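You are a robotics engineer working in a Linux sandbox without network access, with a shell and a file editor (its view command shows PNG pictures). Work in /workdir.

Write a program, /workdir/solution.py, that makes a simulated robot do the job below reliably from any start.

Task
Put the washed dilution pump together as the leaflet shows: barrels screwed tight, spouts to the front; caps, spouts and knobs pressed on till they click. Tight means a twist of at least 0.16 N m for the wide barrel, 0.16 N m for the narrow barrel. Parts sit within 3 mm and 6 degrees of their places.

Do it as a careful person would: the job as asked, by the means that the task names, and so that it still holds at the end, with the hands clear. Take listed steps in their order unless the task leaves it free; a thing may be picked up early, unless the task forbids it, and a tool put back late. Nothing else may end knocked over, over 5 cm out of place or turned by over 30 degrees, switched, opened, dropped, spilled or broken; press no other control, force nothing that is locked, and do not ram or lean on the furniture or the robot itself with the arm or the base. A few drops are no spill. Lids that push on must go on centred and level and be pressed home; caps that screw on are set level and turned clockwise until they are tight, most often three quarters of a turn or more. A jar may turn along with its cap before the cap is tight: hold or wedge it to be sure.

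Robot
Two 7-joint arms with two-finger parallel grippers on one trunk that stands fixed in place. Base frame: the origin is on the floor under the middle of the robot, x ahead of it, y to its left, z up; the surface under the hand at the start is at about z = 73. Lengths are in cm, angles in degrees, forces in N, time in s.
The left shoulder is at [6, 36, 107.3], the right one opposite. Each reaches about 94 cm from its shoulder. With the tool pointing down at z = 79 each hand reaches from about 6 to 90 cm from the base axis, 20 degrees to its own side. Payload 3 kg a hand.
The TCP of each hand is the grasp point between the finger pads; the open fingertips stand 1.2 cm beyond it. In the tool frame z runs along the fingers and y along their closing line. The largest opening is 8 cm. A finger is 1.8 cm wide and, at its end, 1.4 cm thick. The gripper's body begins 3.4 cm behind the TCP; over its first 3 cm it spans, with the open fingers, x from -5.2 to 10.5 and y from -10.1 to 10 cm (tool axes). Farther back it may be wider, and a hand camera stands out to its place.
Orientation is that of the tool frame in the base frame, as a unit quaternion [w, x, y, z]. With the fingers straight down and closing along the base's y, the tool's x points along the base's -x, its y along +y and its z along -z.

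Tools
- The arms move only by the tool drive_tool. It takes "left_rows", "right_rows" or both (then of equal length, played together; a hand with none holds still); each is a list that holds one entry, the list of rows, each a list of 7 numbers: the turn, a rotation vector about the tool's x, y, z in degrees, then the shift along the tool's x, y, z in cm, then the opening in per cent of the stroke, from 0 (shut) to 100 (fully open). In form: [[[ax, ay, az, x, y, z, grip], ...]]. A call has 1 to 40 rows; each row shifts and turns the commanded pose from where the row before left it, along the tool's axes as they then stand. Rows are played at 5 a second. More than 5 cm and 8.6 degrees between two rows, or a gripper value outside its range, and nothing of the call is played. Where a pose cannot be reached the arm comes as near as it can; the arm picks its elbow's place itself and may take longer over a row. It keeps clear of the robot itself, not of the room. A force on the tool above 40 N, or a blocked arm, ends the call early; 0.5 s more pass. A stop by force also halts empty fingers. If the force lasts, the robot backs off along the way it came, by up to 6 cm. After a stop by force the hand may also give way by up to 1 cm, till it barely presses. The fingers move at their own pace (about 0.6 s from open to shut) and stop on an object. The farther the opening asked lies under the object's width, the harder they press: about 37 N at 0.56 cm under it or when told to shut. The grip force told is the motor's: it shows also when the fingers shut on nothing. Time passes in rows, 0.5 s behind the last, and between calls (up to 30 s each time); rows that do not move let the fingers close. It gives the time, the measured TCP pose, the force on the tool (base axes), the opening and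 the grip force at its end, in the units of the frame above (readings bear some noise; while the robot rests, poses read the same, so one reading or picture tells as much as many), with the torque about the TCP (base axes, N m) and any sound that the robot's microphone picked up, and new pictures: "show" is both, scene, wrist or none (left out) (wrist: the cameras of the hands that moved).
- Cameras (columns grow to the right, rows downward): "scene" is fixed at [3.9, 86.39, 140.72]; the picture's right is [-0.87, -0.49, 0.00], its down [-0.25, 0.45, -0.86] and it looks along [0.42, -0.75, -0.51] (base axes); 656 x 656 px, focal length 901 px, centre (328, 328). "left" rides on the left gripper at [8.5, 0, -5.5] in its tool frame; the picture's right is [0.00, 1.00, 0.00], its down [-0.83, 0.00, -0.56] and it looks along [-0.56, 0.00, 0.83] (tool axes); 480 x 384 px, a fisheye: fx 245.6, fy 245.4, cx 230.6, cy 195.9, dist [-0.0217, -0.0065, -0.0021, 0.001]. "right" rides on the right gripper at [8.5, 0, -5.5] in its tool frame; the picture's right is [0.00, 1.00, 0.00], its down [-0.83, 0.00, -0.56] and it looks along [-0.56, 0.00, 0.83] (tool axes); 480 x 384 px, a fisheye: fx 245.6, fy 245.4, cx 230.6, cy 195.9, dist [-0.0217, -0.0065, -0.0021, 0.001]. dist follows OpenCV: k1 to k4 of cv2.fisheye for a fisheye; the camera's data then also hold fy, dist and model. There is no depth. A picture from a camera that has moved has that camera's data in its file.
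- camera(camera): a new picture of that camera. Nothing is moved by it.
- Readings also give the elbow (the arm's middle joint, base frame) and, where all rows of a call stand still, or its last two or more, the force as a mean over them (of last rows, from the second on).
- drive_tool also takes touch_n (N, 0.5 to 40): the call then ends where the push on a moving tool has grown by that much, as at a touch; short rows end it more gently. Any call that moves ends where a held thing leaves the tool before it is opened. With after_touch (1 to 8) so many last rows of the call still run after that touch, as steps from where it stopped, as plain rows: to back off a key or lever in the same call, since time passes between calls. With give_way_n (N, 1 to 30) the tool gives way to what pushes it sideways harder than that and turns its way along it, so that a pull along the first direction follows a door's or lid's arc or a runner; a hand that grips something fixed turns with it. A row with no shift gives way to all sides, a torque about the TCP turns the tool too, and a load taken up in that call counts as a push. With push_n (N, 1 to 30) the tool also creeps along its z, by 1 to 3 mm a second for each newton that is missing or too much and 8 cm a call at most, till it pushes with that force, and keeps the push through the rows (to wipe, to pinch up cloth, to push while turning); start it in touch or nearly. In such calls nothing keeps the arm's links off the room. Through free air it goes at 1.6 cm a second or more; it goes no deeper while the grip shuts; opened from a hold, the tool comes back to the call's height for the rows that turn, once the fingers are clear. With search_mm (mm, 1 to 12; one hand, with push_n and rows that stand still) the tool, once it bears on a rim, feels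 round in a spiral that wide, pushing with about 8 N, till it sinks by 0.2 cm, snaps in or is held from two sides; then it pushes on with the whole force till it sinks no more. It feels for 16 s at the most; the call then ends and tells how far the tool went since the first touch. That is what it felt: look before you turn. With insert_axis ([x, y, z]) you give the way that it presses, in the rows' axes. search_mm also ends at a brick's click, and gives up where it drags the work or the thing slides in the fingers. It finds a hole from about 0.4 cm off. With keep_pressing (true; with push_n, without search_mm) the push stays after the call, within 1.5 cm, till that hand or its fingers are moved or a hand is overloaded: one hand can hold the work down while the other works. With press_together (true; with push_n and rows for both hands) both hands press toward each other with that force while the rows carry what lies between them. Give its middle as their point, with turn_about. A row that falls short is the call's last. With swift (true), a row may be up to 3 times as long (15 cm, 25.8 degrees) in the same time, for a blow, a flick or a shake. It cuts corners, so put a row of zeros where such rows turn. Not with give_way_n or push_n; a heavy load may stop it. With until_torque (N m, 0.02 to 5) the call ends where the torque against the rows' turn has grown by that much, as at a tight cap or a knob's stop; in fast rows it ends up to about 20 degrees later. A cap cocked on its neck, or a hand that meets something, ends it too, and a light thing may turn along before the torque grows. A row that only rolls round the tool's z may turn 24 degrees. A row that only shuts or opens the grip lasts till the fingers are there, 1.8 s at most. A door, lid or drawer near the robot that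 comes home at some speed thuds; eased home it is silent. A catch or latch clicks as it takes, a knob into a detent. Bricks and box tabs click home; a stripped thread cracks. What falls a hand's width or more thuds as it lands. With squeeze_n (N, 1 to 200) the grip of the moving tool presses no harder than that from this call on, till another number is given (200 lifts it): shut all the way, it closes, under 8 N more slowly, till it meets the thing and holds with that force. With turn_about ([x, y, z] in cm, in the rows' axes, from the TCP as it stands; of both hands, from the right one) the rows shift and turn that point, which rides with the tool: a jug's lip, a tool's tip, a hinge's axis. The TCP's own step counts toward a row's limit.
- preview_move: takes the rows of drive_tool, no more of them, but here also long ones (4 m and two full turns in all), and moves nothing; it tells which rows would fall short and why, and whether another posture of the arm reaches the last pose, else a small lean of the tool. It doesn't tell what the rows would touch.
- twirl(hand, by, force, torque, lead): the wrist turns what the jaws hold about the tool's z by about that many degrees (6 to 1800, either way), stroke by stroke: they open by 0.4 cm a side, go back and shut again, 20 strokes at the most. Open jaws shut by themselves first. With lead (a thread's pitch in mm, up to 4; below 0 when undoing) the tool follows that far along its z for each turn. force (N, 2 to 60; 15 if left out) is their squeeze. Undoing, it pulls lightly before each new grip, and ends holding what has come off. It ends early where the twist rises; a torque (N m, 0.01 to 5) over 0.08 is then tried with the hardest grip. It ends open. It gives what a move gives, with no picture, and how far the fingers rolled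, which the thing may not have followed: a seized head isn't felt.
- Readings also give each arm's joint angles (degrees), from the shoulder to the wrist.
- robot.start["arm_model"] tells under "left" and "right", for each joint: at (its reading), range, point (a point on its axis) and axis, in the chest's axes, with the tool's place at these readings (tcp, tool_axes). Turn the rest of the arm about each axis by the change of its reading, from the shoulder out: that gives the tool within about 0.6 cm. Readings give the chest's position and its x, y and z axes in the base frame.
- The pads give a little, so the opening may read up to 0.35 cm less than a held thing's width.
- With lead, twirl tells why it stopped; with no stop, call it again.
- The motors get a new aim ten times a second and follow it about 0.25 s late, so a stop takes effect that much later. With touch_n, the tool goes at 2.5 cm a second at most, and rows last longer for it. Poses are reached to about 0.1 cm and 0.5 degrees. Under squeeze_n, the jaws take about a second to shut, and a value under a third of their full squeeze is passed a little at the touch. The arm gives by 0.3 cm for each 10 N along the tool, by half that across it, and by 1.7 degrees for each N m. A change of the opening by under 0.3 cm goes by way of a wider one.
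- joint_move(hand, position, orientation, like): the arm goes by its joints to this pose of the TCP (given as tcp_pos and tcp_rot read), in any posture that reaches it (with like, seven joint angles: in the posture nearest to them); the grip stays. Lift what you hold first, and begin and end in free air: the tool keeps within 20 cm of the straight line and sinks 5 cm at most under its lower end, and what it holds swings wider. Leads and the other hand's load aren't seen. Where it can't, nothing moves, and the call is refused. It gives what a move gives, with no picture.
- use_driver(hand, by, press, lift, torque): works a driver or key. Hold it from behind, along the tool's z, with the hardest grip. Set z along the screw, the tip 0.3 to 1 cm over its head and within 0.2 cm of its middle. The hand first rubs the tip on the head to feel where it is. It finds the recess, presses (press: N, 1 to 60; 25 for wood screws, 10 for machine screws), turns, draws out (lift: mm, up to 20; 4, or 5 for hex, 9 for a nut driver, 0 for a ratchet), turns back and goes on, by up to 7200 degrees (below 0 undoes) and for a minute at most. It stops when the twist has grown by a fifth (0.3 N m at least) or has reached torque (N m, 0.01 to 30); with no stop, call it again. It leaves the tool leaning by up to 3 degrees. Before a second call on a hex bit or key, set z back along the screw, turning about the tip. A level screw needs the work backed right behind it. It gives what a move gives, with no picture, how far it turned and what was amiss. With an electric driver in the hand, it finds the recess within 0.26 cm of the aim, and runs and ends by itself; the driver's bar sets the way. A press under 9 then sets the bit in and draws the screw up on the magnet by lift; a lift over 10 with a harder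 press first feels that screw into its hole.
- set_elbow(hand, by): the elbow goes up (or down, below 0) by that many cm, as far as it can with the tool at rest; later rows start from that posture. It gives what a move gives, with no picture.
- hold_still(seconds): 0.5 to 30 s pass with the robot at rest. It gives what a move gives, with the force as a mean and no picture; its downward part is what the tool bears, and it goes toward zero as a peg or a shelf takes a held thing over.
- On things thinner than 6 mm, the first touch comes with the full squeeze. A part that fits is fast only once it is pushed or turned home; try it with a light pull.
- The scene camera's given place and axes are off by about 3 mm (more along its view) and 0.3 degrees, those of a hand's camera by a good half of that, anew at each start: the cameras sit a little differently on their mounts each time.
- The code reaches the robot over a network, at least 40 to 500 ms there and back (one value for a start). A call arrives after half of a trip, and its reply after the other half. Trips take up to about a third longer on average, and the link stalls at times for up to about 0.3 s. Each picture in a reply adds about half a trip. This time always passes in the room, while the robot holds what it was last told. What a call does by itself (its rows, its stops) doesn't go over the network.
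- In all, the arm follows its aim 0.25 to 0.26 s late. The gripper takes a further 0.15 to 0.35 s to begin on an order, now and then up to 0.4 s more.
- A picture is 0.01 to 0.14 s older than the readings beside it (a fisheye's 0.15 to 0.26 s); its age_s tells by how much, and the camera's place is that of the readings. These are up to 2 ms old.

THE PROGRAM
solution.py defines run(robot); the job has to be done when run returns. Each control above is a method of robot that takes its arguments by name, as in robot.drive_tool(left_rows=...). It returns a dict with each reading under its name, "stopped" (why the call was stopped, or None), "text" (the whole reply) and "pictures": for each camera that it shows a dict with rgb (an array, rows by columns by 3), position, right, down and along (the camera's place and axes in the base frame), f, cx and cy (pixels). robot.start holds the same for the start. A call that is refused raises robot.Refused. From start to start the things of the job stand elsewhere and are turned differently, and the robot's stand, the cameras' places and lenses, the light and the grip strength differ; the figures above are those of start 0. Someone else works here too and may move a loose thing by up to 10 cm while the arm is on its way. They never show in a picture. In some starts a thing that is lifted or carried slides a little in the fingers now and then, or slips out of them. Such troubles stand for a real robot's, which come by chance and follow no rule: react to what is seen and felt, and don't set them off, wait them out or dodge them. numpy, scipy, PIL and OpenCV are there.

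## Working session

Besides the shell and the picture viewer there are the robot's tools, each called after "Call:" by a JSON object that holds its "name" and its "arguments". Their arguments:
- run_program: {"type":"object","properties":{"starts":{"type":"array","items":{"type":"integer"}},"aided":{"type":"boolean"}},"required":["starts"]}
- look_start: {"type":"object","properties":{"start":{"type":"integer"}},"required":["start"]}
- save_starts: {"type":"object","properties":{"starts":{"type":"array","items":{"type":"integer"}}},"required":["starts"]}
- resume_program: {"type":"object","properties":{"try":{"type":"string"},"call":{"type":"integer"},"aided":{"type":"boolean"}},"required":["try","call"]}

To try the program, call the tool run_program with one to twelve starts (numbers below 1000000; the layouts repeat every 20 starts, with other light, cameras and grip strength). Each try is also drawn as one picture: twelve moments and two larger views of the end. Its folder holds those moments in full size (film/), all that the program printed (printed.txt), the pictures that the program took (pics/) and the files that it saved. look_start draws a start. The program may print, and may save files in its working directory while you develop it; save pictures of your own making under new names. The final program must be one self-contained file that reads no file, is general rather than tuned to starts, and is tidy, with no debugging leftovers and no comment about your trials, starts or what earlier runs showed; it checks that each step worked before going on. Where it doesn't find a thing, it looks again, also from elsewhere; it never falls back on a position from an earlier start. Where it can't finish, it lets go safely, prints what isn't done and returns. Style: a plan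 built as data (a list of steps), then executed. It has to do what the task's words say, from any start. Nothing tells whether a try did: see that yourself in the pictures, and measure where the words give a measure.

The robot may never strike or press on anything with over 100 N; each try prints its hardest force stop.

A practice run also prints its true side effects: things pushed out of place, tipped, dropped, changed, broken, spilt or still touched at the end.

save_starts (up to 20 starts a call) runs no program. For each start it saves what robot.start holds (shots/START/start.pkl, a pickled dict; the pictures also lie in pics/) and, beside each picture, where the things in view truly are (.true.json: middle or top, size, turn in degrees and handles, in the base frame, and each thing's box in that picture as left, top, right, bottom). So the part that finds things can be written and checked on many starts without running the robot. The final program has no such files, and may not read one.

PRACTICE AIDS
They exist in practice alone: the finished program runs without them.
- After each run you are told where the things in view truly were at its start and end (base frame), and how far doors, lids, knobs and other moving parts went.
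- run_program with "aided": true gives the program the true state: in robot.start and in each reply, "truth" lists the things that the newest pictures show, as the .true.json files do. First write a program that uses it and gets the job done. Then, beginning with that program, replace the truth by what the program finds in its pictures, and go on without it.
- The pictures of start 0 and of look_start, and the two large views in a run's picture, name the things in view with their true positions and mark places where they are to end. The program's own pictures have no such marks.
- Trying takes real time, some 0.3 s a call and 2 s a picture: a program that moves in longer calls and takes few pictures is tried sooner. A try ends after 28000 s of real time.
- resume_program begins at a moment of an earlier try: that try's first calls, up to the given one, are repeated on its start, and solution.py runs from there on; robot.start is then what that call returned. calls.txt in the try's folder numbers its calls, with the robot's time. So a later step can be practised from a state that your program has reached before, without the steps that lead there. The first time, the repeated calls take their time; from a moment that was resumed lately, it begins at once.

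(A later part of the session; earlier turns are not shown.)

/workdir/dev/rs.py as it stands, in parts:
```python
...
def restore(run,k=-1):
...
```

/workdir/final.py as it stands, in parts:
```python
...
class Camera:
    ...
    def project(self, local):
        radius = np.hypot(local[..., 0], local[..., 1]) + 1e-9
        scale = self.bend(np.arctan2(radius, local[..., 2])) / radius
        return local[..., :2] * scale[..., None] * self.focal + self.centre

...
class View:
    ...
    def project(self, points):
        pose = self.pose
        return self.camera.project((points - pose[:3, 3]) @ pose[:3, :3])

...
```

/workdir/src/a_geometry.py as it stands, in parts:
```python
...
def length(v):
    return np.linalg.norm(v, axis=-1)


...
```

```bash
cd /workdir && cat src/h_* src/j_*
```

```text
# ----------------------------------------------------------------------------- choosing grips, views and ways

LENS, GAZE = np.array([8.5, 0, -5.5]), unit([-0.56, 0, 0.83])
LINK_RADIUS = 6.5
SIDE_LIMIT = 56.0           # arms and hands stay this near to the robot's middle line
TRAVEL_ROOM = 2.5
END_ROOM = 1.1              # a swing may begin and end with this little room
BACK_OFF = 2.0              # the fingers come and go along their own length for this far


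def backed(tool, by=BACK_OFF):
    return tool @ pose_of(np.multiply.outer(by, -Z))


@dataclass(eq=False)
class Hold:
    """A hand's hold on a part: the tool's pose and opening for taking it, and the part's pose in the tool frame."""
    hand: Hand
    part: Part
    grip: Grip
    tool: np.ndarray
    gape: float
    inside: np.ndarray
    cost: float


class Planner:
    def __init__(self, world, hands):
        self.world, self.hands = world, hands
        self.parks = {hand: pose_of((39, -45 * hand.arm.hand, 114), turn(Z, -90 * hand.arm.hand) @ DOWN) for hand in hands}
        self.parked = {hand: hand.arm.posture(self.parks[hand][None])[1] for hand in hands}
        self.barred = {hand: [] for hand in hands}      # places to which the hand has failed to get

    def other(self, hand):
        return self.hands[1 - self.hands.index(hand)]

    def is_parked(self, hand):
        return hand.off(self.parks[hand]) < 3

    def stray(self, hand, tools):
        """The cost of reaching over to the other arm's side, or to where this hand has failed to get."""
        cost = 0.25 * (hand.arm.hand * tools[:, 1, 3] - 6).clip(0)
        return cost + sum(12 * (length(tools[:, :2, 3] - place[:2]) < 6) for place in self.barred[hand])

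    def hand_room(self, tools, opening, points):
        """Free room round the fingers and round the rest of the hand."""
        over_floor = HAND.lowest(tools) - self.world.floor(tools[:, :3, 3], 10)
        return (fingers_shape(round(opening, 1)).gaps(tools, points, TRAVEL_ROOM + 0.1),
                np.minimum(HAND.gaps(tools, points, TRAVEL_ROOM + 0.1), over_floor))

    def arm_room(self, hand, joints, points):
        """Free room between the arm and the things, the table, the sides and the other arm at rest."""
        mine, other = hand.arm.spheres(joints), self.other(hand)
        beside = cKDTree(other.arm.spheres(self.parked[other])[0]).query(mine)[0] - LINK_RADIUS
        within = np.minimum(SIDE_LIMIT - np.abs(mine[..., 1]), beside).min(1)
        things = cKDTree(points).query(mine[:, :-3], distance_upper_bound=15)[0]
        return np.minimum(within, np.minimum(things, mine[:, :-3, 2] - self.world.table).min(1)) - LINK_RADIUS

    def rate(self, hands, tools, opening, points):
        """For each hand, the cost of each tool pose: infinite if it is out of reach or too near to something."""
        costs = {hand: np.full(len(tools), np.inf) for hand in hands}
        if not len(tools):
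            return costs
        fingers, body = self.hand_room(tools, opening, points)
        slack = np.minimum(fingers / 0.8, body / 2.5)
        free = np.flatnonzero(slack > 0.15)
        for hand in hands if len(free) else ():
            strain, joints = hand.arm.posture(tools[free])
            least = np.minimum(slack[free], self.arm_room(hand, joints, points) / 5).clip(None, 1)
            cost = strain + 10 * (1 - least) ** 2 + self.stray(hand, tools[free])
            costs[hand][free] = np.where((least > 0.15) & (strain < 50), cost, np.inf)
        return costs

    def cheapest(self, costs, tools, opening, points, own, width):
        """The index of the cheapest tool pose that the hand can leave both with the part and without it."""
        rises = np.outer((0.7, 1.5, 2.5, 4, 6, 8, 11), Z)
        for index in np.argsort(costs)[:40]:
            if np.isfinite(costs[index]):
                back = backed(tools[index], np.linspace(0.3, 1, 3) * BACK_OFF)
                empty = self.hand_room(np.concatenate([back, shifted(back[-1], rises)]), opening, np.concatenate([points, own[index]]))
                fingers, body = np.hstack([empty, self.hand_room(shifted(tools[index], rises), width, points)])
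                if fingers.min() > 0.1 and body.min() > 0.25:
                    return index
        return None

    def holds(self, part, bold=0, without=()):
        """The best way for each hand to take the part with each of its grips.

        Bold also tries other pinches, the rim of the pads, and wide open fingers of which one sweeps the part in."""
        kind, points = part.kind, self.world.obstacles([part, *without], bold)
        own = carry(part.pose, kind.shape.skin)
        slides = (0, 0.45, -0.45) if bold and kind is not BAR_KIND else (0,)
        sweeps = (0, 1, -1) if bold and np.ptp(own[:, 2]) < 0.97 * np.ptp(own[:, 0]) + 0.3 and kind.shape.reach < 3 else (0,)
        choices = kind.grips + (pinches(kind.shape, part.pose) if bold and tilt_of(part.pose) > 30 else [])
        found = []
        for grip, sweep in itertools.product(choices, sweeps):
            gape = round(WIDEST if sweep else grip.opening, 1)
            aside = pose_of(sweep * (WIDEST - grip.opening) / 2 * Y)
            spins, slid = grid(grip.spins or kind.spins, slides).T
            spun = part.pose @ pose_of(rot=turn(Z, spins))
            tools = spun @ grip.tool @ pose_of(np.outer(slid, X))
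            if tilt_of(tools).max() < 128:
                continue
            spare = np.minimum(self.world.over_floor(fingers_shape(gape), tools @ aside),
                               fingers_shape(gape).lowest(tools @ aside) - own[:, 2].min() + 0.1)
            tools = shifted(tools, np.outer((0.12 - spare).clip(0), Z))
            inside = inverse(tools) @ spun
            x, y, z = np.moveaxis(carry(inside, grip.line), -1, 0)
            bite = np.minimum(0.9 - np.abs(x), 0.95 - np.abs(z - 0.2)).max(1)
            roll = np.abs(tools[:, 2, 1])
            fit = (tilt_of(tools) > 128) & (bite > 0.15) & (np.abs(y).max(1) < 0.25)
            fit &= roll < (0.15 if sweep else 0.43 if grip.width > 0.6 else 1)
            for miss in part.misses:
                fit &= (length(tools[:, :3, 3] - miss[:3, 3]) > 1.5) | (length(turn_vector(tools[:, :3, :3] @ miss[:3, :3].T)) > 25)
            if fit.any():
                fit[fit] = (fingers_shape(round(grip.width, 1)).gaps(tools[fit], own, 1) > -0.15) & (HAND.gaps(tools[fit], own, 1) > 0.25)
            extra = (grip.cost + 8 * (0.6 - bite).clip(0) + 8 * roll + (180 - tilt_of(tools)) / 30 + 3 * abs(sweep))[fit]
            tools, inside = tools[fit] @ aside, inside[fit]
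            for hand, costs in self.rate(self.hands, tools, gape, points).items():
                best = self.cheapest(costs + extra, tools, gape, points, [own] * len(tools), grip.width)
                if best is not None:
                    cost = costs[best] + extra[best] + 2 * self.is_parked(hand)
                    found.append(Hold(hand, part, grip, tools[best], gape, inside[best], cost))
        return sorted(found, key=lambda hold: hold.cost)

    def placing(self, hold, goals, extra):
        """The cost and the part's pose of the best goal at which the hand can let go of it."""
        points, opening = self.world.obstacles([hold.part]), hold.grip.opening
        tools = goals @ inverse(hold.inside)
        fit = (tilt_of(tools) > 70) & (self.world.over_floor(fingers_shape(round(opening, 1)), tools) > 0.1)
        costs = self.rate([hold.hand], tools[fit], opening, points)[hold.hand] + extra[fit]
        best = self.cheapest(costs, tools[fit], opening, points, carry(goals[fit], hold.part.kind.shape.skin), hold.grip.width)
        return (np.inf, None) if best is None else (costs[best], goals[fit][best])

    def seats(self, step):
        """The part's poses at the end of its way in, with what each costs."""
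        lifts, spins = grid(np.arange(0, step.play + 0.01, 0.3), step.spins or step.kind.spins).T
        poses = shifted(self.world.base @ step.entered @ pose_of(rot=turn(Z, spins)), np.outer(lifts, Z))
        return poses, 3 * lifts + 0.1 * np.abs(spins) * bool(step.spins)

    def stands(self, kind, pose):
        """Poses on the bare table for a part that was found so: to come to rest more upright or, failing that, just in the open."""
        (places, room), tilt = self.world.free_spots(), tilt_of(pose)
        awkward = 1.5 * (14 - room).clip(0) + 0.15 * length(places - pose[:3, 3]) + 0.15 * length(places - (50, 8, TABLE))
        awkward += 0.6 * np.maximum(40 - places[:, 0], places[:, 0] - 70).clip(0) + 0.5 * (np.abs(places[:, 1]) - 28).clip(0)
        awkward += 30 * (length(places[:, :2] - pose[:2, 3]) < 6)
        spots = distinct([(-awkward[k], pose_of(places[k])) for k in np.argsort(awkward)[:150] if room[k] > kind.shape.reach + 2], 8)[:3]
        rots = [(turn(Z, yaw), 0.0) for yaw in range(0, 360, 30) if kind is not SPOUT_KIND]
        across = 90 if abs(wrap(heading(pose[:3, 2]) - 90)) > 45 else 270
        for rot in turn(Z, np.arange(0, 360, 30)) @ pose[:3, :3]:
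            rots.append((rot, 45 + 0.1 * abs(wrap(heading(rot[:, 2]) - across)) * (30 < tilt < 150)))
        for lean in range(8, 181, 8) if kind.spins == ROUND and tilt > 30 else ():
            rest = kind.topples_to(lean + 8)
            if rest < tilt - 20:
                rots += [(turn(Z, yaw) @ turn(Y, side * lean), rest / 6 + abs(lean - rest) / 6)
                         for side in (1, -1) for yaw in range(0, 360, 30)]
        goals = [(kind.resting(rot, spot[:3, 3] + lift * Z), cost + 5 * lift - 0.3 * worth)
                 for worth, spot in spots for rot, cost in rots for lift in (0, 0.5)]
        return np.array([goal for goal, _ in goals]).reshape(-1, 4, 4), np.array([cost for _, cost in goals])

    def pairing(self, holds, goals, extra, enough=np.inf):
        """The hold that is best for both taking the part and letting it go at one of the goals."""
        best = enough, None
        for hold in holds:
            if hold.cost < best[0]:
                best = min(best, (hold.cost + self.placing(hold, goals, extra)[0], hold), key=lambda item: item[0])
        return best

    def choose(self, part, aims):
        """A hold on the part and the aim that it serves best. An aim is a step, or None for standing it somewhere better."""
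        for bold in range(4):
            holds, best = self.holds(part, bold), (np.inf, None, None)
            for aim, toll in zip(aims, (0, 14, 14)):
                if best[0] > toll + 4:
                    goals = self.seats(aim) if aim else self.stands(part.kind, part.pose)
                    cost, hold = self.pairing(holds, *goals, best[0] - toll)
                    best = (cost + toll, hold, aim) if hold else best
            if best[1]:
                break
        return best[1:]

    def blocker(self, part):
        """A loose part that is in the hand's or the arm's way to this one, and can itself be taken."""
        def distance(other):
            return length(other.middle - part.middle) - 2.2 * other.kind.shape.height

        near = sorted((other for other in self.world.parts if other.pose is not None and other is not part and not other.fitted
                       and other.kind is not SPOUT_KIND and distance(other) < 12), key=distance)
        if not near or not self.holds(part, 1, near):
            return None
        for count in (1, 2, len(near)):
            for without in itertools.combinations(near[:5] if count < 3 else near, count):
                if self.holds(part, 1, without):
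                    movable = next((other for other in without if self.choose(other, [None])[0]), None)
                    if movable:
                        return movable
        return None

    def viewpoint(self, hands, target, distance, earlier=(), without=(), side=None):
        """A hand and a tool pose from which its camera has the target in clear view, from a given side or a new one."""
        yaw, pitch, away = grid(np.arange(0, 360, 30), (-15, 0, 17, 34), distance * np.array([1, 1.25, 1.6, 2])).T
        rots = turn(Z, yaw) @ DOWN @ turn(Y, pitch)
        tools = pose_of(target - (rots @ (LENS + np.outer(away, GAZE))[..., None])[..., 0], rots)
        eyes, everything = carry(tools, LENS), self.world.obstacles()
        sight = target + np.linspace(0.12, 0.8, 16)[:, None, None] * (eyes - target)
        hidden = cKDTree(self.world.obstacles(without)).query(sight, distance_upper_bound=2)[0].min(0)
        extra = 8 * (away / distance - 1) + 8 * ramp(hidden, 1.6, 0.6)
        extra += np.abs(pitch - 5) / 8 if side is None else (angle_between(eyes - target, side) - angle_between(eyes - target, side).min()) / 2
        for view in earlier:
            extra += 12 * ramp(angle_between(eyes - target, view.eye - target), 45, 10)
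        extra[np.minimum(*self.hand_room(tools, STROKE, everything)) < TRAVEL_ROOM] = np.inf
        found = []
        for hand in hands:
            strain, joints = hand.arm.posture(tools)
            room = self.arm_room(hand, joints, everything)
            costs = extra + strain + self.stray(hand, tools) + 5 * ramp(room, 5, 2) + 100 * (room < 2)
            costs += np.abs(joints - hand.joints).max(1) / 60 + 3 * self.is_parked(hand)
            found.append((costs.min(), hand, tools[costs.argmin()]))
        cost, hand, tool = min(found, key=lambda item: item[0])
        if cost > 60:
            raise Trouble("there is no place to look from")
        return hand, tool

    def travel_room(self, tools, opening, points, hold):
        room = np.minimum(*self.hand_room(tools, opening, points))
        if hold:
            shape, poses = hold.part.kind.shape, tools @ hold.inside
            over_floor = shape.lowest(poses) - self.world.floor(tools[:, :3, 3], 5)
            room = np.minimum(room, np.minimum(shape.gaps(poses, points, TRAVEL_ROOM + 0.1), over_floor))
        return room

    def crossing(self, hand, target, hold):
        """The lowest clear swing from over the hand to over the target: its tool poses, its last joints, and how far
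        down from there the way is open."""
        points, opening = self.world.obstacles(), max(hand.opening, hand.grip * STROKE / 100)
        rises = np.array([0, 1.5, 3, 4.5, 6, 8, 10, 13, 16, 20, 25, 30])
        tops, overs = (shifted(pose, np.outer(rises, Z)) for pose in (hand.pose, target))
        (_, starts), (strain, goals) = hand.arm.posture(tops), hand.arm.posture(overs)
        starts = starts - starts[0] + hand.joints
        first_room, last_room = (self.travel_room(poses, opening, points, hold) for poses in (tops, overs))
        pairs = itertools.product(np.flatnonzero(first_room > END_ROOM), np.flatnonzero((last_room > END_ROOM) & (strain < 50)))
        best = -np.inf, None
        for a, b in sorted(pairs, key=lambda pair: rises[pair[0]] + rises[pair[1]]):
            extent = length(tops[a, :3, 3] - overs[b, :3, 3]) + np.abs(goals[b] - starts[a]).max() / 5
            share = (1 - np.cos(np.linspace(0, np.pi, 4 + int(extent / 2)))) / 2
            joints = starts[a] + np.outer(share, goals[b] - starts[a])
            way = hand.arm.forward(joints)[0]
            way[:, :3, 3] += np.outer(1 - share, (tops[a] - way[0])[:3, 3]) + np.outer(share, (overs[b] - way[-1])[:3, 3])
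            wanted = np.minimum(END_ROOM - 0.1 + 0.2 * extent * np.minimum(share, 1 - share), TRAVEL_ROOM - 0.3)
            arm_room = self.arm_room(hand, joints, points)
            spare = min((self.travel_room(way, opening, points, hold) / wanted).min() - 1, (arm_room.min() - min(1.0, arm_room[0] - 0.5)) / 3)
            if spare > best[0]:
                low = overs[min([b, *np.flatnonzero(last_room > TRAVEL_ROOM)])]
                best = spare, ([tops[a], *way[2:-2:2], overs[b]], goals[b], low)
            if spare >= 0:
                break
        if best[0] < -0.5:
            raise NoWay("there is no clear way there")
        return best[1]


# ----------------------------------------------------------------------------- the plan

@dataclass(frozen=True)
class Step:
    """One part's way into the pump. Heights are those of its foot over the table."""
    kind: Kind
    place: tuple            # x and y in the base's frame
    mouth: float            # where it first meets the pump
    entry: float            # how far down the hand takes it
    seat: float             # where it ends
    finish: str = "rest"    # rest, screw or click
    play: float = 0.0       # how much higher it may be let go
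    yaw: float = 0.0
    clearness: float = 0.3  # how well a picture must bear out that it is in place
    spins: tuple = ()       # the turns at which it may go in, if not those of its kind

    @property
    def entered(self):
        return pose_of((*self.place, self.entry), turn(Z, self.yaw))

    @property
    def home(self):
        return pose_of((*self.place, self.seat), turn(Z, self.yaw))

    @property
    def overtravel(self):
        return 0.0 if self.play else 0.35

    @property
    def halts(self):
        """A spout can't stand by itself; to be gripped anew, it is stood loosely in its hole at any turn."""
        loosely = replace(self, entry=self.entry + 0.4, finish="rest", play=0.01, spins=tuple(range(-105, 106, 15)))
        return [loosely] if self.kind is SPOUT_KIND else []


WIDE, NARROW = (1.7, 4.5), (1.7, -4.5)

PLAN = [
    Step(LARGE_BALL, WIDE, mouth=6.2, entry=6.0, seat=3.0, play=0.9),
    Step(SMALL_BALL, NARROW, mouth=6.2, entry=6.3, seat=3.6, play=0.9),
    Step(BLUE_CAGE, WIDE, mouth=6.2, entry=5.0, seat=5.0, play=0.6),
    Step(ORANGE_CAGE, NARROW, mouth=6.2, entry=5.0, seat=5.0, play=0.6),
    Step(WIDE_BARREL, WIDE, mouth=7.7, entry=5.9, seat=5.0, finish="screw"),
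    Step(NARROW_BARREL, NARROW, mouth=7.7, entry=5.9, seat=5.0, finish="screw"),
    Step(WIDE_PLUNGER, WIDE, mouth=13.5, entry=7.8, seat=7.7, play=1.2, clearness=0.1),
    Step(NARROW_PLUNGER, NARROW, mouth=13.5, entry=7.8, seat=7.7, play=1.2, clearness=0.1),
    Step(BLUE_CAP, WIDE, mouth=17.05, entry=12.7, seat=12.7, finish="click"),
    Step(ORANGE_CAP, NARROW, mouth=17.05, entry=12.7, seat=12.7, finish="click"),
    Step(SPOUT_KIND, (-3.7, 4.5), mouth=5.0, entry=3.85, seat=3.85, finish="click", yaw=180),
    Step(SPOUT_KIND, (-3.7, -4.5), mouth=5.0, entry=3.85, seat=3.85, finish="click", yaw=180),
    Step(BAR_KIND, (1.7, 0.0), mouth=17.05, entry=15.2, seat=15.2, yaw=90),
    Step(KNOB_KIND, WIDE, mouth=17.05, entry=16.0, seat=16.0, finish="click"),
    Step(KNOB_KIND, NARROW, mouth=17.05, entry=16.0, seat=16.0, finish="click"),
]


def run(robot):
    fitter, left = Fitter(robot, PLAN), list(PLAN)
    try:
        fitter.prepare()
        while left and fitter.carry_out(left[0]):
            print(f"{left.pop(0).kind.name}: in place")
        fitter.park_both()
    except Trouble as trouble:
        print(trouble)
    print("not done: " + ", ".join(step.kind.name for step in left) if left else "the pump is put together")
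```

```bash
cd /workdir && cat src/i_*; cat dev/rs.py; cat t2.py; cat ts.py; cat t.py
```

```text
# ----------------------------------------------------------------------------- doing the work

# For each look over the table: the cameras' x, the left one's y, the right one's y, the hands' turn and their lean.
SURVEY = ((34, 38, -8, 0, 15), (34, 14, -32, 0, 15), (56, 14, -32, 0, 15),
          (56, 38, -8, 0, 15), (78, 38, -8, 170, 25), (78, 14, -32, 170, 25))
SURVEY_HEIGHT = 105.0
TIGHT = 0.25                # N m, with a margin over what counts as tight
THREAD = 3.0                # mm a turn
ATTEMPTS = 12


class Fitter:
    """Carries out the steps of the plan, one hand at a time."""

    def __init__(self, robot, plan):
        self.link = Link(robot)
        self.hands = self.link.hands
        self.world = World(plan)
        self.planner = Planner(self.world, self.hands)
        self.hold, self.overview, self.surveys = None, [], 0

    # ---- getting about

    def check(self, hand, reply, target=None):
        """Raises if the move lost the part, was stopped or fell short."""
        hold = self.hold
        if hold and hold.hand is hand and hand.opening < min(0.6 * hold.grip.width, hold.grip.width - 0.2):
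            self.let_go()
            fall = self.world.over_floor(hold.part.kind.shape, hold.part.pose)
            self.world.put(hold.part, shifted(hold.part.pose, -fall * Z))
            hold.part.dropped, hold.part.misses = True, []
            self.withdraw(hand, 5)
            raise Trouble(f"the {hold.part.kind.name} slipped from the fingers")
        if target is not None and hand.off(target) > 1.0:
            self.planner.barred[hand].append(target[:3, 3])
            raise Trouble(f"the {hand.side} hand did not get there: {reply.get('stopped')}")

    def cross(self, hand, target):
        """Goes up, over and down."""
        way, joints, low = self.planner.crossing(hand, target, self.hold if self.hold and self.hold.hand is hand else None)
        if hand.off(way[0]) > 0.5:
            self.check(hand, hand.go(way[0], pitch=3.0, rest=0))
        try:
            reply = hand.swing_to(way[-1], joints)
        except Trouble:
            reply = hand.go(*way[1:], pitch=3.0)
        self.check(hand, reply, way[-1])
        if hand.off(low) > 1.0:
            self.check(hand, hand.go(low, pitch=3.0, rest=1), low)
        if hand.off(target) > 1.0:
            self.check(hand, hand.feel(target), target)

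    def move(self, hand, target):
        """Goes to the target directly or, if that way is shut, by way of the open space before the shoulder."""
        try:
            self.cross(hand, target)
        except NoWay:
            self.cross(hand, pose_of((50, -18 * hand.arm.hand, 100), DOWN))
            self.cross(hand, target)

    def park(self, hand):
        if not self.planner.is_parked(hand):
            self.move(hand, self.planner.parks[hand])

    def travel(self, hand, target):
        self.park(self.planner.other(hand))
        self.move(hand, target)

    def rise(self, hand, height):
        self.check(hand, hand.shift(height * Z, pitch=0.7))

    def withdraw(self, hand, height=1.0, **options):
        """Draws the open fingers back along their length, and goes up."""
        back = backed(hand.pose)
        path = [hand.line(hand.pose, back, 0.7, eased=False), hand.line(back, shifted(back, height * Z), 1.2)]
        return self.link.drive({hand: np.concatenate(path)}, **options)

    # ---- looking

    def snap(self, hand):
        return self.link.views(hand.stay(show="wrist"))[0]

    def look(self, hands, target, distance, earlier=(), **options):
        hand, tool = self.planner.viewpoint(hands, target, distance, earlier, **options)
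        self.travel(hand, tool)
        return self.snap(hand)

    def survey(self):
        """Looks over the whole table with both hands, from other places each time, and finds what is on it."""
        left, right = self.hands
        self.link.drive({hand: hand.path([shifted(hand.pose, max(0.1, SURVEY_HEIGHT - hand.pose[2, 3]) * Z)]) for hand in self.hands}, rest=0)
        offset = 5 * bearing(150 * self.surveys) * (self.surveys > 0)
        self.overview, self.surveys = [], self.surveys + 1
        for x, left_y, right_y, yaw, lean in SURVEY:
            paths = {}
            for hand, y, side in ((left, left_y, -1), (right, right_y, 1)):
                rot = turn(Z, side * yaw) @ DOWN @ turn(Y, lean)
                paths[hand] = hand.path([pose_of((*((x, y, 0) + offset - rot @ LENS)[:2], SURVEY_HEIGHT), rot)])
            self.overview += self.link.views(self.link.drive(paths, show="wrist"))
        self.world.survey(self.overview)

    def park_both(self):
        for hand in sorted(self.hands, key=lambda hand: hand.arm.hand * hand.pose[1, 3]):
            self.park(hand)

    def study_base(self, hands, count):
        """Takes close views of the base, for its place and for the cameras' mounts."""
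        views = []
        for hand in hands:
            own = []
            for _ in range(count):
                own.append(self.look([hand], carry(self.world.base, 5 * Z), 21, own))
            views += own
        return views

    def locate(self, part):
        """Looks closely at the place where the part was last seen, and round it."""
        views, guess, end = [], part.pose, None
        for distance in (28, 26, 22, 20, 20) if part.dropped else (21, 19, 26, 20):
            views = views[-1:] + [self.look(self.hands, part.last_seen, distance, views, without=[part], side=end)]
            if len(views) > 1 and any(self.world.recognise(part, views, span, guess) for span in (4, 18 if part.dropped else 13)):
                guess = part.pose
                end = part.unseen_end(views) if end is None else None
                if end is None and (max(length(view.eye - part.middle) for view in views) < 27 or distance <= 20):
                    break
        if part.pose is None:
            self.world.mirages.append((part.kind, part.last_seen))
            part.last_seen = None
            raise Trouble(f"the {part.kind.name} is not where it was")
        part.dropped = False
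        return views

    def seek(self, part):
        """Picks the next likeliest place of a lost part: from the last look over the table, or from a new one."""
        part.searches += 1
        if not part.dropped and part.searches % 3:
            self.world.assign([part.kind], Sheet(*WORK_AREA), self.overview, 0.05 if part.kind.is_ball else 0.2)
        if part.last_seen is None:
            part.dropped = False
            self.park_both()
            self.survey()
            self.park_both()
        if part.last_seen is None:
            self.world.mirages = []
            raise Trouble(f"the {part.kind.name} is nowhere to be seen")

    def has_slid(self, view):
        """Whether the view shows that the held part has slid down or swung in the fingers; if so, notes how it sits now."""
        hold, shape = self.hold, self.hold.part.kind.shape
        before, axes, pivot = view.tool @ hold.inside, view.tool[:3, :3], view.tool[:3, 3]
        slid = [shifted(turned(before, turn(axes[:, 1], angle), pivot), -drop * Z)
                for angle in (range(-24, 25, 4) if shape.reach > 3.5 else [0]) for drop in (0, 0.4, 0.8)]
        shifts = grid((-0.15, 0, 0.15), [0], np.linspace(-0.2, 0.2, 5)) @ axes.T
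        poses = [fit(shape, pose, [view], (0.15, 0.03, 0.15, 0.7, 3, 0.7), axes, (3, 2, 1.5, 1.5), pivot=pivot)
                 for pose in [before] + [pose for _, pose in scan(shape, slid, shifts, [view])[:3]]]
        scores = [match(shape, pose, [view]) for pose in poses]
        pose = poses[np.argmax(scores)]
        if max(scores) < max(scores[0] + 0.18, 0.38) or length(carry(pose, shape.hull) - carry(before, shape.hull)).max() < 0.35:
            return False
        hold.inside = inverse(view.tool) @ pose
        return True

    # ---- taking and putting

    def hover(self, hold):
        """Brings the open hand over the part and gives the view from there."""
        hand, back = hold.hand, backed(hold.tool)
        top = carry(hold.part.pose, hold.part.kind.shape.hull)[:, 2].max()
        hand.grip = 100 * hold.gape / STROKE
        self.travel(hand, shifted(back, max(0, top + TRAVEL_ROOM + 0.2 - fingers_shape(STROKE).lowest(back)) * Z))
        return self.link.views(hand.stay(2, show="wrist"))[0]

    def grasp(self, hold, tool):
        hand = hold.hand
        if not hand.go(backed(tool), tool, pitch=0.5, touch_n=4).get("stopped"):
            hand.settle(tool)
        if hand.off(tool) < 0.5:
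            hand.open_to(0)
        if hand.off(tool) > 0.5 or not -0.45 < hand.opening - hold.grip.width < 0.3:
            hand.open_to(hold.gape)
            self.withdraw(hand)
            raise Trouble(f"the fingers did not get the {hold.part.kind.name}")
        hold.inside = shifted(hold.inside, (tool[:3, 3] - hand.pose[:3, 3]) @ tool[:3, :3] * (1, 0, 1))
        self.hold, hold.part.pose = hold, None

    def take(self, hold, views):
        part, shape = hold.part, hold.part.kind.shape
        part.misses.append(hold.tool)
        view = self.hover(hold)
        pose = fit(shape, part.pose, views + [view], (0.3, 0.3, 0.3, 3, 3, 3), windows=(4, 3, 2, 1.5))
        if part.kind.proof(pose, [view]) < 0.15:
            part.misses.pop()
            raise Trouble(f"the {part.kind.name} has been moved")
        self.grasp(hold, shifted(hold.tool, (carry(pose, shape.middle) - part.middle) * (1, 1, 0)))
        self.rise(hold.hand, 3)

    def let_go(self):
        hold, self.hold = self.hold, None
        hold.hand.open_to(hold.grip.opening, rows=2)
        self.world.put(hold.part, hold.hand.pose @ hold.inside)

    def approach(self, goals_of, headroom):
        """Brings the held part over the best of some goals, checks it there by eye, and gives the tool's pose at the goal."""
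        hold = self.hold
        for _ in range(3):
            _, goal = self.planner.placing(hold, *goals_of())
            if goal is None:
                break
            self.travel(hold.hand, shifted(goal, (headroom(goal) + TRAVEL_ROOM + 0.3) * Z) @ inverse(hold.inside))
            view = self.snap(hold.hand)
            self.check(hold.hand, {})
            if not self.has_slid(view):
                return goal, view
        raise Trouble(f"the {hold.part.kind.name} can't be put there as it is held")

    def stand_down(self, or_back=False):
        """Puts the held part on a free spot of the table, as upright as the hold allows, or back where it was."""
        hold = self.hold
        origin = hold.tool @ hold.inside
        goals, costs = self.planner.stands(hold.part.kind, origin)
        if or_back:
            goals, costs = np.concatenate([goals, origin[None]]), np.append(costs, 10)
        goal, _ = self.approach(lambda: (goals, costs), lambda goal: 0)
        self.check(hold.hand, hold.hand.feel(shifted(goal, -0.15 * Z) @ inverse(hold.inside), pitch=0.3, touch=3))
        self.leave()

    def leave(self):
        """Lets go of a part that is to be taken again."""
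        hold = self.hold
        self.let_go()
        hold.part.misses = []
        self.withdraw(hold.hand, 2)

    def sink(self, step, tool):
        """Lowers the part into its place, feeling for the way in wherever it is held up. Tells whether it is in."""
        hand = self.hold.hand
        above = shifted(tool, max(0, step.mouth + 0.4 - step.entry) * Z)
        if not hand.feel(above).get("stopped"):
            hand.settle(above)
        for _ in range(4):
            deepest = shifted(hand.pose, (tool[2, 3] - step.overtravel - hand.pose[2, 3]) * Z)
            reply = hand.feel(deepest, pitch=0.3, touch=3)
            self.check(hand, reply)
            left = hand.pose[2, 3] - tool[2, 3]
            if self.link.clicked or left < 0.45 and step.finish != "screw":
                return True
            self.check(hand, hand.push_down(8, rows=3, search_mm=4))
            sunk = left - (hand.pose[2, 3] - tool[2, 3])
            if left - sunk < 0.45 or sunk < 0.15:
                return self.link.clicked or -0.45 - step.play < left - sunk < 0.45
        return False

    def press(self, hand):
        """Presses the held part on till it clicks."""
        for force in (12, 20, 30):
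            if not self.link.clicked:
                self.check(hand, hand.push_down(force))
        return self.link.clicked

    def insert(self, step):
        hand = self.hold.hand
        for _ in range(3):
            base = self.world.base
            goal, view = self.approach(lambda: self.planner.seats(step), lambda goal: max(0, step.mouth - step.entry))
            if not self.world.follow_base([view]):
                self.refind_base(hand)
                continue
            tool = self.world.base @ inverse(base) @ goal @ inverse(self.hold.inside)
            self.link.clicked = False
            if self.sink(step, tool) and (step.finish != "click" or self.press(hand)):
                return
            self.rise(hand, max(0, tool[2, 3] + step.mouth - step.entry - hand.pose[2, 3]) + 1)
        raise Trouble(f"the {step.kind.name} would not go in")

    def refind_base(self, hand):
        views = []
        for _ in range(3):
            views.append(self.look([hand], carry(self.world.base, 5 * Z), 34, views))
        if not self.world.follow_base(views):
            self.world.find_base(views)

    def screw(self, step):
        hold, hand = self.hold, self.hold.hand
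        barrel = self.world.base @ step.entered
        along = inverse(hand.pose) @ barrel
        if length(along[:2, 3]) > 0.2 or tilt_of(along) < 178:
            self.let_go()
            hold.part.pose = barrel
            upright = [h for h in self.planner.holds(hold.part) if h.hand is hand and tilt_of(h.inside) > 179 and h.inside[2, 3] > 5]
            if not upright:
                raise Trouble(f"the {step.kind.name} can't be gripped from above")
            self.withdraw(hand)
            self.hover(upright[0])
            self.grasp(upright[0], upright[0].tool)
        hand.push_down(5, rows=3)
        self.hold, hold.part.pose, rolled = None, barrel, 0.0
        for _ in range(2):
            reply = self.link.call("twirl", hand=hand.side, by=1300, force=30, torque=TIGHT, lead=THREAD)
            rolled += float(reply.get("fingers rolled") or 0)
            hand.grip = 100 * hand.opening / STROKE
            if "rose to the torque" in reply["text"]:
                if rolled > 700:
                    return
                self.link.call("twirl", hand=hand.side, by=-rolled - 90, force=30, lead=-THREAD)
                hand.open_to(hold.grip.opening)
                break
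        raise Trouble(f"the {step.kind.name} did not come tight")

    def inspect(self, step, hand):
        """Draws back from the part and checks by eye that it sits in its place; if in doubt, from elsewhere too."""
        views = self.link.views(self.withdraw(hand, 5, show="wrist"))
        self.world.follow_base(views)
        if not step.kind.is_ball and self.world.seated(step, views[0]):
            return True
        views = []
        for _ in range(2):
            views.append(self.look([hand], carry(self.world.base @ step.home, 2 * Z), 19, views, side=Z if step.kind.is_ball else None))
            self.world.follow_base(views[-1:])
            if self.world.seated(step, views[-1]):
                return True
        return False

    # ---- one step

    def make_room(self, part):
        other = self.planner.blocker(part)
        if other is None:
            part.misses = []
            raise Trouble(f"there is no room to take the {part.kind.name}")
        views = self.locate(other)
        hold, _ = self.planner.choose(other, [None])
        if hold:
            self.take(hold, views)
            self.stand_down()

    def attempt(self, step, part):
        """Brings the part into its place, or at least nearer to that. Tells whether it is there."""
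        if part.last_seen is None:
            self.seek(part)
        views = self.locate(part)
        if step.finish == "rest" and self.world.is_home(step, part):
            return True
        hold, aim = self.planner.choose(part, [step, *step.halts, None])
        if hold is None:
            self.make_room(part)
            return False
        self.take(hold, views)
        if aim is None:
            self.stand_down()
            return False
        self.insert(aim)
        if aim is not step:
            self.leave()
            return False
        if step.finish == "screw":
            self.screw(step)
        else:
            self.let_go()
        if not self.inspect(step, hold.hand):
            raise Trouble(f"the {part.kind.name} does not sit in its place")
        return True

    def free_hand(self):
        """Puts down what is held: in a good place if there is a way to one, else gently on what lies below."""
        try:
            if self.hold:
                self.stand_down(or_back=True)
        except Trouble as trouble:
            print(f"  {trouble}")
        if self.hold:
            hand, self.hold.part.dropped = self.hold.hand, True
            hand.feel(shifted(hand.pose, (self.world.table - hand.pose[2, 3]) * Z), touch=3)
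            self.leave()

    def carry_out(self, step):
        for _ in range(ATTEMPTS):
            loose = [part for part in self.world.parts if part.kind is step.kind and not part.fitted]
            part = min(loose, key=lambda part: (part.last_seen is None, len(part.misses)))
            try:
                if self.attempt(step, part):
                    part.pose, part.fitted = self.world.base @ step.home, True
                    return True
            except Trouble as trouble:
                print(f"  {trouble}")
                self.free_hand()
        return False

    def prepare(self):
        for last in (False, False, True):
            try:
                self.survey()
                break
            except Trouble:
                if last:
                    raise
        self.park_both()
        self.world.calibrate(self.overview + self.study_base(self.hands[::-1], 3))
# restore a run's state offline
import sys; sys.path.insert(0,'/workdir/dev')
from sv import *
class Fake:
    Refused=Exception
    def __init__(s,st): s.start=st
def restore(run,k=-1):
    S=load(run); states,records=pickle.load(open(rundir(run)+'/states.pkl','rb')); st=states[k]
    F=Fitter(Fake(S[0]),PLAN); W=F.world
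    W.leaflet=st.get('leaflet'); W.base,W.table,W.clutter,W.heights=st['base'],st['table'],st['clutter'],st['heights']; W.mats=[(MAT,m) for m in st['mats']]
    for p,(a,b,c,d) in zip(W.parts,st['parts']): p.pose,p.last_seen,p.fitted,p.dropped=a,b,c,d
    cams=F.link.cameras
    for h,m in st['mounts'].items():
        cams[h]=Camera(S[0]['pictures'][h]); cams[h].correct(m)
    def V(idx): return [views_of([S[i]],cams,(h,))[0] for i,h in idx]
    return F,W,F.planner,S,V,states,records
def topmap(W,low,high,k=20,out='v/a.png',extra=()):
    im=np.zeros((int((high[0]-low[0])*k),int((high[1]-low[1])*k),3),np.uint8)
    def px(p): return (int((high[1]-p[1])*k),int((high[0]-p[0])*k))
    for p in W.clutter[np.argsort(W.clutter[:,2])]:
        c=int(np.clip((p[2]-W.table)*20+50,0,255)); cv2.circle(im,px(p),int(k*.45),(0,c//2,c),-1)
        if k>=20: cv2.putText(im,f'{p[2]-W.table:.0f}',(px(p)[0]-6,px(p)[1]+4),0,.35,(255,255,255))
    for s,P in W.solids()+W.mats+list(extra):
        for p in carry(P,s.skin): cv2.circle(im,px(p),1,(0,255,0),-1)
    cv2.imwrite(out,im)
SURVEYS={**{s:'014' for s in (1,3,4,6,7,10,11,12)},**{s:'015' for s in (13,15,16,17,18,19)},5:'017',0:'017',2:'016',8:'017',9:'017',14:'017'}
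def survey_views(s):
    S=load(f'{SURVEYS[s]}_start{s}'); cams={}
    return S,views_of(S,cams)[2:14]
def true_things(s,k): return [t for t in start_truth(s) if t['name']==NAMES.get(k.name,k.name)]
def save_world(W,f): pickle.dump((W.base,W.table,[m[1] for m in W.mats],W.clutter,W.heights,[p.pose for p in W.parts],W.leaflet),open(f,'wb'))
def load_world(s):
    S=load(f'{SURVEYS[s]}_start{s}'); F=Fitter(Fake(S[0]),PLAN); W=F.world
    W.base,W.table,m,W.clutter,W.heights,poses,W.leaflet=pickle.load(open(f'v/w{s}.pkl','rb')); W.mats=[(MAT,a) for a in m]
    for p,q in zip(W.parts,poses):
        if q is not None: W.put(p,q)
    return F,W,F.planner
def at_shot(F,S,i):
    F.link.reading.update({k:v for k,v in S[i].items() if k!='pictures'})
def true_world(s,upto=0):
    F,W,P=load_world(s)
    for p in W.parts:
        T=true_things(s,p.kind); T=min(T,key=lambda t:length(t['centre']-p.middle))
        if length(T['centre']-p.middle)>1.5 or abs(T['tilt']-tilt_of(p.pose))>12 and not p.kind.is_ball or p.kind.is_ball:
            R=turn(Z,T['yaw'])@turn(Y,T['tilt'])
            if p.kind is BAR_KIND: R=turn(Z,T['yaw'])
            W.put(p,pose_of(np.array(T['centre'])-R@p.kind.shape.middle,R))
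    for step,p in list(zip(PLAN,W.parts))[:upto]: p.pose,p.fitted=W.base@step.home,True
    return F,W,P
def why(P,part,bold=False):
    """counts of tool poses left after each check"""
    rate,cheap=P.rate,P.cheapest; log=[]
    def r(hands,tools,o,pts):
        c=rate(hands,tools,o,pts); f,b=P.hand_room(tools,o,pts) if len(tools) else (np.zeros(0),)*2
        log.append([len(tools),int((f>.12).sum()),int(((f>.12)&(b>.375)).sum())]+[int(np.isfinite(v).sum()) for v in c.values()]); return c
    P.rate=r; H=P.holds(part,bold); P.rate=rate
    print('poses, fingers ok, body ok, left, right:',np.sum(log,0),'holds',[(h.hand.side,round(h.cost,1)) for h in H[:5]])
    return H
from dev.rs import *
cv2.setNumThreads(1)
cases=[('018_start8',10,'spout',[(84,85),(85,86),(86,87),(81,82)]),('017_start7',10,'spout',[(75,76),(79,80),(85,86),(93,94)]),('017_start8',5,'narrow barrel',None),('017_start8',6,'wide plunger',None),('018_start7',5,'narrow barrel',None)]
ims=[]
for run,k,name,pairs in cases:
    F,W,P,S,V,states,R=restore(run,k); kind=PLAN[k].kind; W.parts[k].pose=None
    if name=='spout': W.parts[11].pose=None
    rs=[r for r in R if r[0]=='recognise' and r[1]==name and r[3]==4 and (pairs is None or (r[2][0][0],r[2][1][0]) in pairs)]
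    for r in rs[:5]:
        vs=V(r[2]); T=[t for t in S[r[2][-1][0]]['truth'] if t['name']==name]
        if not T: continue
        t=min(T,key=lambda t:min(length(np.array(t['centre'])-v.eye) for v in vs)); c=np.array(t['centre'])
        for ext,pitch in ((5.5,.125),(19,.25)):
            sh=Sheet(c-ext,c+ext,pitch); t0=time.time()
            f=sorted(rummage(kind,sh,vs,W.table,lambda s:W.vacant(s,depth=-.25)),key=lambda a:-a[0]); t1=time.time()
            o=W.candidates(kind,sh,vs,[0*Z,*kind.lies]); t2=time.time()
            def d(f):
                if not f: return 'none'
                p=W.refit(kind,f[0][1],vs); return f"{f[0][0]:.2f} {kind.proof(p,vs):.2f} err {length(carry(p,kind.shape.middle)-c):.2f} tilt {tilt_of(p):.0f}/{t['tilt']}"
            print(run,name,r[2][0][0],ext,f'{t1-t0:.1f}s',d(f),'| old',f'{t2-t1:.1f}s',d(o),flush=True)
            if ext<6 and f and len(ims)<12: ims.append(draw(vs[-1],[(kind.shape,W.refit(kind,f[0][1],vs))],330))
ims=(ims+[ims[0]*0]*12)[:12]
cv2.imwrite('v/a.png',np.vstack([np.hstack(ims[i:i+4]) for i in range(0,12,4)]))
from dev.rs import *
cv2.setNumThreads(1)
tt={}
c0=World.candidates
def cand(self,k,*a,**kw):
    t=time.time(); r=c0(self,k,*a,**kw); tt[k.name]=tt.get(k.name,0)+time.time()-t; return r
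World.candidates=cand
for s in map(int,sys.argv[1:]):
    S,vs=survey_views(s); W=World(PLAN); t=time.time(); tt.clear()
    W.survey(vs); save_world(W,f'v/w{s}.pkl'); bad=[]
    for p in W.parts:
        if p.pose is None: bad.append(p.kind.name+' LOST'); continue
        T=min(true_things(s,p.kind),key=lambda t:length(t['centre']-p.middle)); e=p.middle-T['centre']
        if length(e)>(.6 if p.kind.shape is not SPOUT else .9) or (abs(tilt_of(p.pose)-T['tilt'])>12 and not p.kind.is_ball): bad.append(f"{p.kind.name} {np.round(e,1)} tilt {tilt_of(p.pose):.0f}/{T['tilt']}")
    print(s,f'{time.time()-t:.0f}s',{k:round(v) for k,v in tt.items() if v>5},len(W.mats),len(W.clutter),W.leaflet is not None and np.round(W.leaflet[:3,3]),bad,flush=True)
    topmap(W,(20,-60),(108,62),4,f'v/m{s}.png')
from dev.rs import *
cv2.setNumThreads(1)
only=os.environ.get('ONLY')
for s in map(int,sys.argv[1:]):
    F,W,P=load_world(s)
    for p in W.parts:
        T=true_things(s,p.kind); T=min(T,key=lambda t:length(t['centre']-p.middle))
        if length(T['centre']-p.middle)>1.5 or abs(T['tilt']-tilt_of(p.pose))>12 and not p.kind.is_ball or p.kind.is_ball:
            R=turn(Z,T['yaw'])@turn(Y,T['tilt'])
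            if p.kind is BAR_KIND: R=turn(Z,T['yaw'])
            W.put(p,pose_of(np.array(T['centre'])-R@p.kind.shape.middle,R))
    for step in PLAN:
        p=min([p for p in W.parts if p.kind is step.kind and not p.fitted],key=lambda p:length(p.middle-(W.base@step.home)[:3,3]+(0,-20*np.sign(step.place[1])*W.base[1,1],0)))
        if not only or p.kind.name in only:
            t=time.time(); H,aim=P.choose(p,[step,*step.halts,None]); direct=aim is step; txt=''; c=99
            if H:
                c,g=P.placing(H,*(P.seats(aim) if aim else P.stands(p.kind,p.pose))); T=g@inverse(H.inside); c+=H.cost
                txt=f'{H.hand.side} pick {H.cost:.1f} tilt {180-tilt_of(H.tool):.0f} w{H.grip.width} x{H.grip.tool[0,3]} | put tilt {180-tilt_of(T):.0f} {tilt_of(g):.0f}'
            else:
                b=P.blocker(p); txt='NONE, blocker '+str(b and b.kind.name)
            if c>16 or only or not direct: print(s,p.kind.name,np.round(p.middle),f'T{tilt_of(p.pose):.0f}',f'{c:.1f}',('HALT' if aim else 'STAGE') if H and not direct else '',txt,f'| {time.time()-t:.0f}s',flush=True)
        p.pose,p.fitted=W.base@step.home,True
```

```bash
cd /workdir && export OMP_NUM_THREADS=1 && (timeout 550 python3 t2.py > o1.txt 2>&1 &) ; timeout 550 python3 ts.py 0 4 10 8 > o2.txt 2>&1; sleep 5; cat o1.txt o2.txt
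```

```text
018_start8 spout 81 5.5 3.4s 0.41 0.24 err 5.73 tilt 114/5 | old 5.1s 0.65 0.66 err 0.10 tilt 5/5
018_start8 spout 81 19 3.4s 0.52 0.42 err 22.82 tilt 109/5 | old 4.3s 0.64 0.66 err 0.10 tilt 5/5
018_start8 spout 84 5.5 3.7s 0.39 0.28 err 5.53 tilt 56/56 | old 8.3s 0.38 0.36 err 6.19 tilt 68/56
018_start8 spout 84 19 3.1s 0.41 0.40 err 6.22 tilt 47/56 | old 8.4s 0.41 0.40 err 6.22 tilt 47/56
018_start8 spout 85 5.5 3.3s 0.39 0.22 err 6.61 tilt 124/56 | old 8.8s 0.39 0.22 err 6.61 tilt 124/56
018_start8 spout 85 19 2.8s 0.40 0.39 err 22.88 tilt 104/56 | old 7.9s 0.40 0.39 err 22.88 tilt 104/56
018_start8 spout 86 5.5 2.9s 0.49 0.54 err 0.16 tilt 55/56 | old 7.9s 0.49 0.54 err 0.16 tilt 55/56
018_start8 spout 86 19 3.0s 0.36 0.37 err 21.49 tilt 100/56 | old 8.4s 0.36 0.37 err 21.49 tilt 100/56
017_start7 spout 75 5.5 2.9s 0.53 0.53 err 0.29 tilt 115/115 | old 7.2s 0.53 0.53 err 0.29 tilt 115/115
017_start7 spout 75 19 2.5s 0.52 0.52 err 0.29 tilt 114/115 | old 7.4s 0.52 0.52 err 0.29 tilt 114/115
017_start7 spout 79 5.5 3.0s 0.57 0.60 err 0.08 tilt 115/115 | old 7.2s 0.57 0.60 err 0.08 tilt 115/115
017_start7 spout 79 19 2.7s 0.57 0.60 err 0.09 tilt 114/115 | old 6.8s 0.57 0.60 err 0.09 tilt 114/115
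017_start7 spout 85 5.5 2.9s 0.53 0.55 err 0.19 tilt 112/115 | old 7.3s 0.53 0.55 err 0.19 tilt 112/115
0 37s {} 2 9147 [ 86. -13.  73.] ['knob [-0.2 -0.1 -0.1] tilt 3/180']
4 37s {} 2 8601 [ 87. -10.  73.] ['small ball [  9.1 -14.4  -0.3] tilt 0/0', 'orange cage [-0.3 -0.1  0.4] tilt 3/108']
10 33s {} 2 7604 [85.  2. 73.] ['wide plunger [ 1.  -0.   0.4] tilt 3/23', 'knob [ 0.1  0.  -0.1] tilt 4/83']
8 34s {} 2 8420 [ 86. -11.  73.] ['blue cage [0.1 0.1 0.4] tilt 2/128', 'orange cap [-0.1  0.1 -0. ] tilt 10/24']
```

```bash
cd /workdir && export OMP_NUM_THREADS=1 && cat o1.txt | tail -n +14; cat dev/sv.py; cat > t3.py <<'E'
from dev.rs import *
ims=[]
for run,k,idx in (('018_start8',10,(84,85,86,87)),('017_start7',10,(75,76,79,80))):
    F,W,P,S,V,states,R=restore(run,k)
    for i in idx:
        h=[h for h in S[i]['pictures'] if h!='scene'][0]; v=V([(i,h)])[0]
        T=[t for t in S[i]['truth'] if t['name']=='spout']; t=min(T,key=lambda t:length(np.array(t['centre'])-v.eye))
        p=v.project(np.array(t['centre'])).astype(int); im=np.pad(v.pixels[...,::-1],((100,100),(100,100),(0,0)))[p[1]+10:p[1]+190,p[0]+10:p[0]+190]
        ims.append(cv2.resize(im,(360,360),interpolation=cv2.INTER_CUBIC))
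cv2.imwrite('v/a.png',np.vstack([np.hstack(ims[i:i+4]) for i in range(0,8,4)]))
E
python3 t3.py
```

```text
017_start7 spout 85 19 2.6s 0.56 0.42 err 0.68 tilt 121/115 | old 7.8s 0.56 0.42 err 0.68 tilt 121/115
017_start7 spout 93 5.5 2.8s 0.57 0.60 err 0.06 tilt 114/115 | old 7.1s 0.57 0.60 err 0.06 tilt 114/115
017_start7 spout 93 19 2.4s 0.57 0.60 err 0.06 tilt 115/115 | old 6.5s 0.57 0.60 err 0.06 tilt 115/115
017_start8 narrow barrel 59 5.5 0.9s 0.39 0.45 err 0.61 tilt 11/0 | old 1.6s 0.66 0.68 err 0.18 tilt 0/0
017_start8 narrow barrel 59 19 0.9s 0.48 0.50 err 0.45 tilt 8/0 | old 6.1s 0.67 0.68 err 0.17 tilt 0/0
017_start8 narrow barrel 62 5.5 0.9s 0.52 0.58 err 0.33 tilt 5/0 | old 1.7s 0.69 0.69 err 0.09 tilt 0/0
import sys; sys.path.insert(0,'/workdir/dev')
from lib import *
NAMES={'large ball':'large valve ball','small ball':'small valve ball','blue cage':'blue valve cage','orange cage':'orange valve cage','blue cap':'blue barrel cap','orange cap':'orange barrel cap','knob':'red knob'}
kinds=[v for v in list(globals().values()) if isinstance(v,Kind)]
def setup(s,run='010'):
    cams={}; vs=views_of(load(f'{run}_start{s}'),cams)[2:14]
    f=f'/workdir/v/cal{s}.pkl'
    if os.path.exists(f):
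        B,m=pickle.load(open(f,'rb'))
        for k in m: cams[k].correct(m[k])
        return vs,B
    sh=Sheet((18,-55),(102,58))
    R=sh.rectangles(vs,'white',(13,21.8),74.4,1); c=[]
    for k in (0,180):
        P=shifted(R[0][1],-1.4*Z)@pose_of(rot=turn(Z,k)); bv=best_views(vs,P[:3,3],8); P=fit(BASE,P,bv,LEVEL); c.append((match(BASE,P,bv),P))
    B=max(c,key=lambda a:a[0])[1]; B=fit(BASE,B,vs,(2,2,.3,.01,.01,10),calibrate=True)
    pickle.dump((B,{k:c.mount for k,c in cams.items()}),open(f,'wb'))
    return vs,B
def true_poses(s,k):
    out=[]
    for t in start_truth(s):
        if t['name']==NAMES.get(k.name,k.name):
            R=turn(Z,t['yaw']+(90 if k.shape is SPOUT and 0 else 0))
            if k.shape is SPOUT: R=turn(Z,t['yaw']-90)
            R=R@turn(Y,t['tilt'] if t['tilt']>170 else 0)
            out.append(pose_of(np.array(t['centre'])-R@k.shape.middle,R))
    return outTraceback (most recent call last):
  File "/workdir/t3.py", line 9, in <module>
    ims.append(cv2.resize(im,(360,360),interpolation=cv2.INTER_CUBIC))
               ~~~~~~~~~~^^^^^^^^^^^^^^^^^^^^^^^^^^^^^^^^^^^^^^^^^^^^
cv2.error: OpenCV(4.12.0) /io/opencv/modules/imgproc/src/resize.cpp:4208: error: (-215:Assertion failed) !ssize.empty() in function 'resize'
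```

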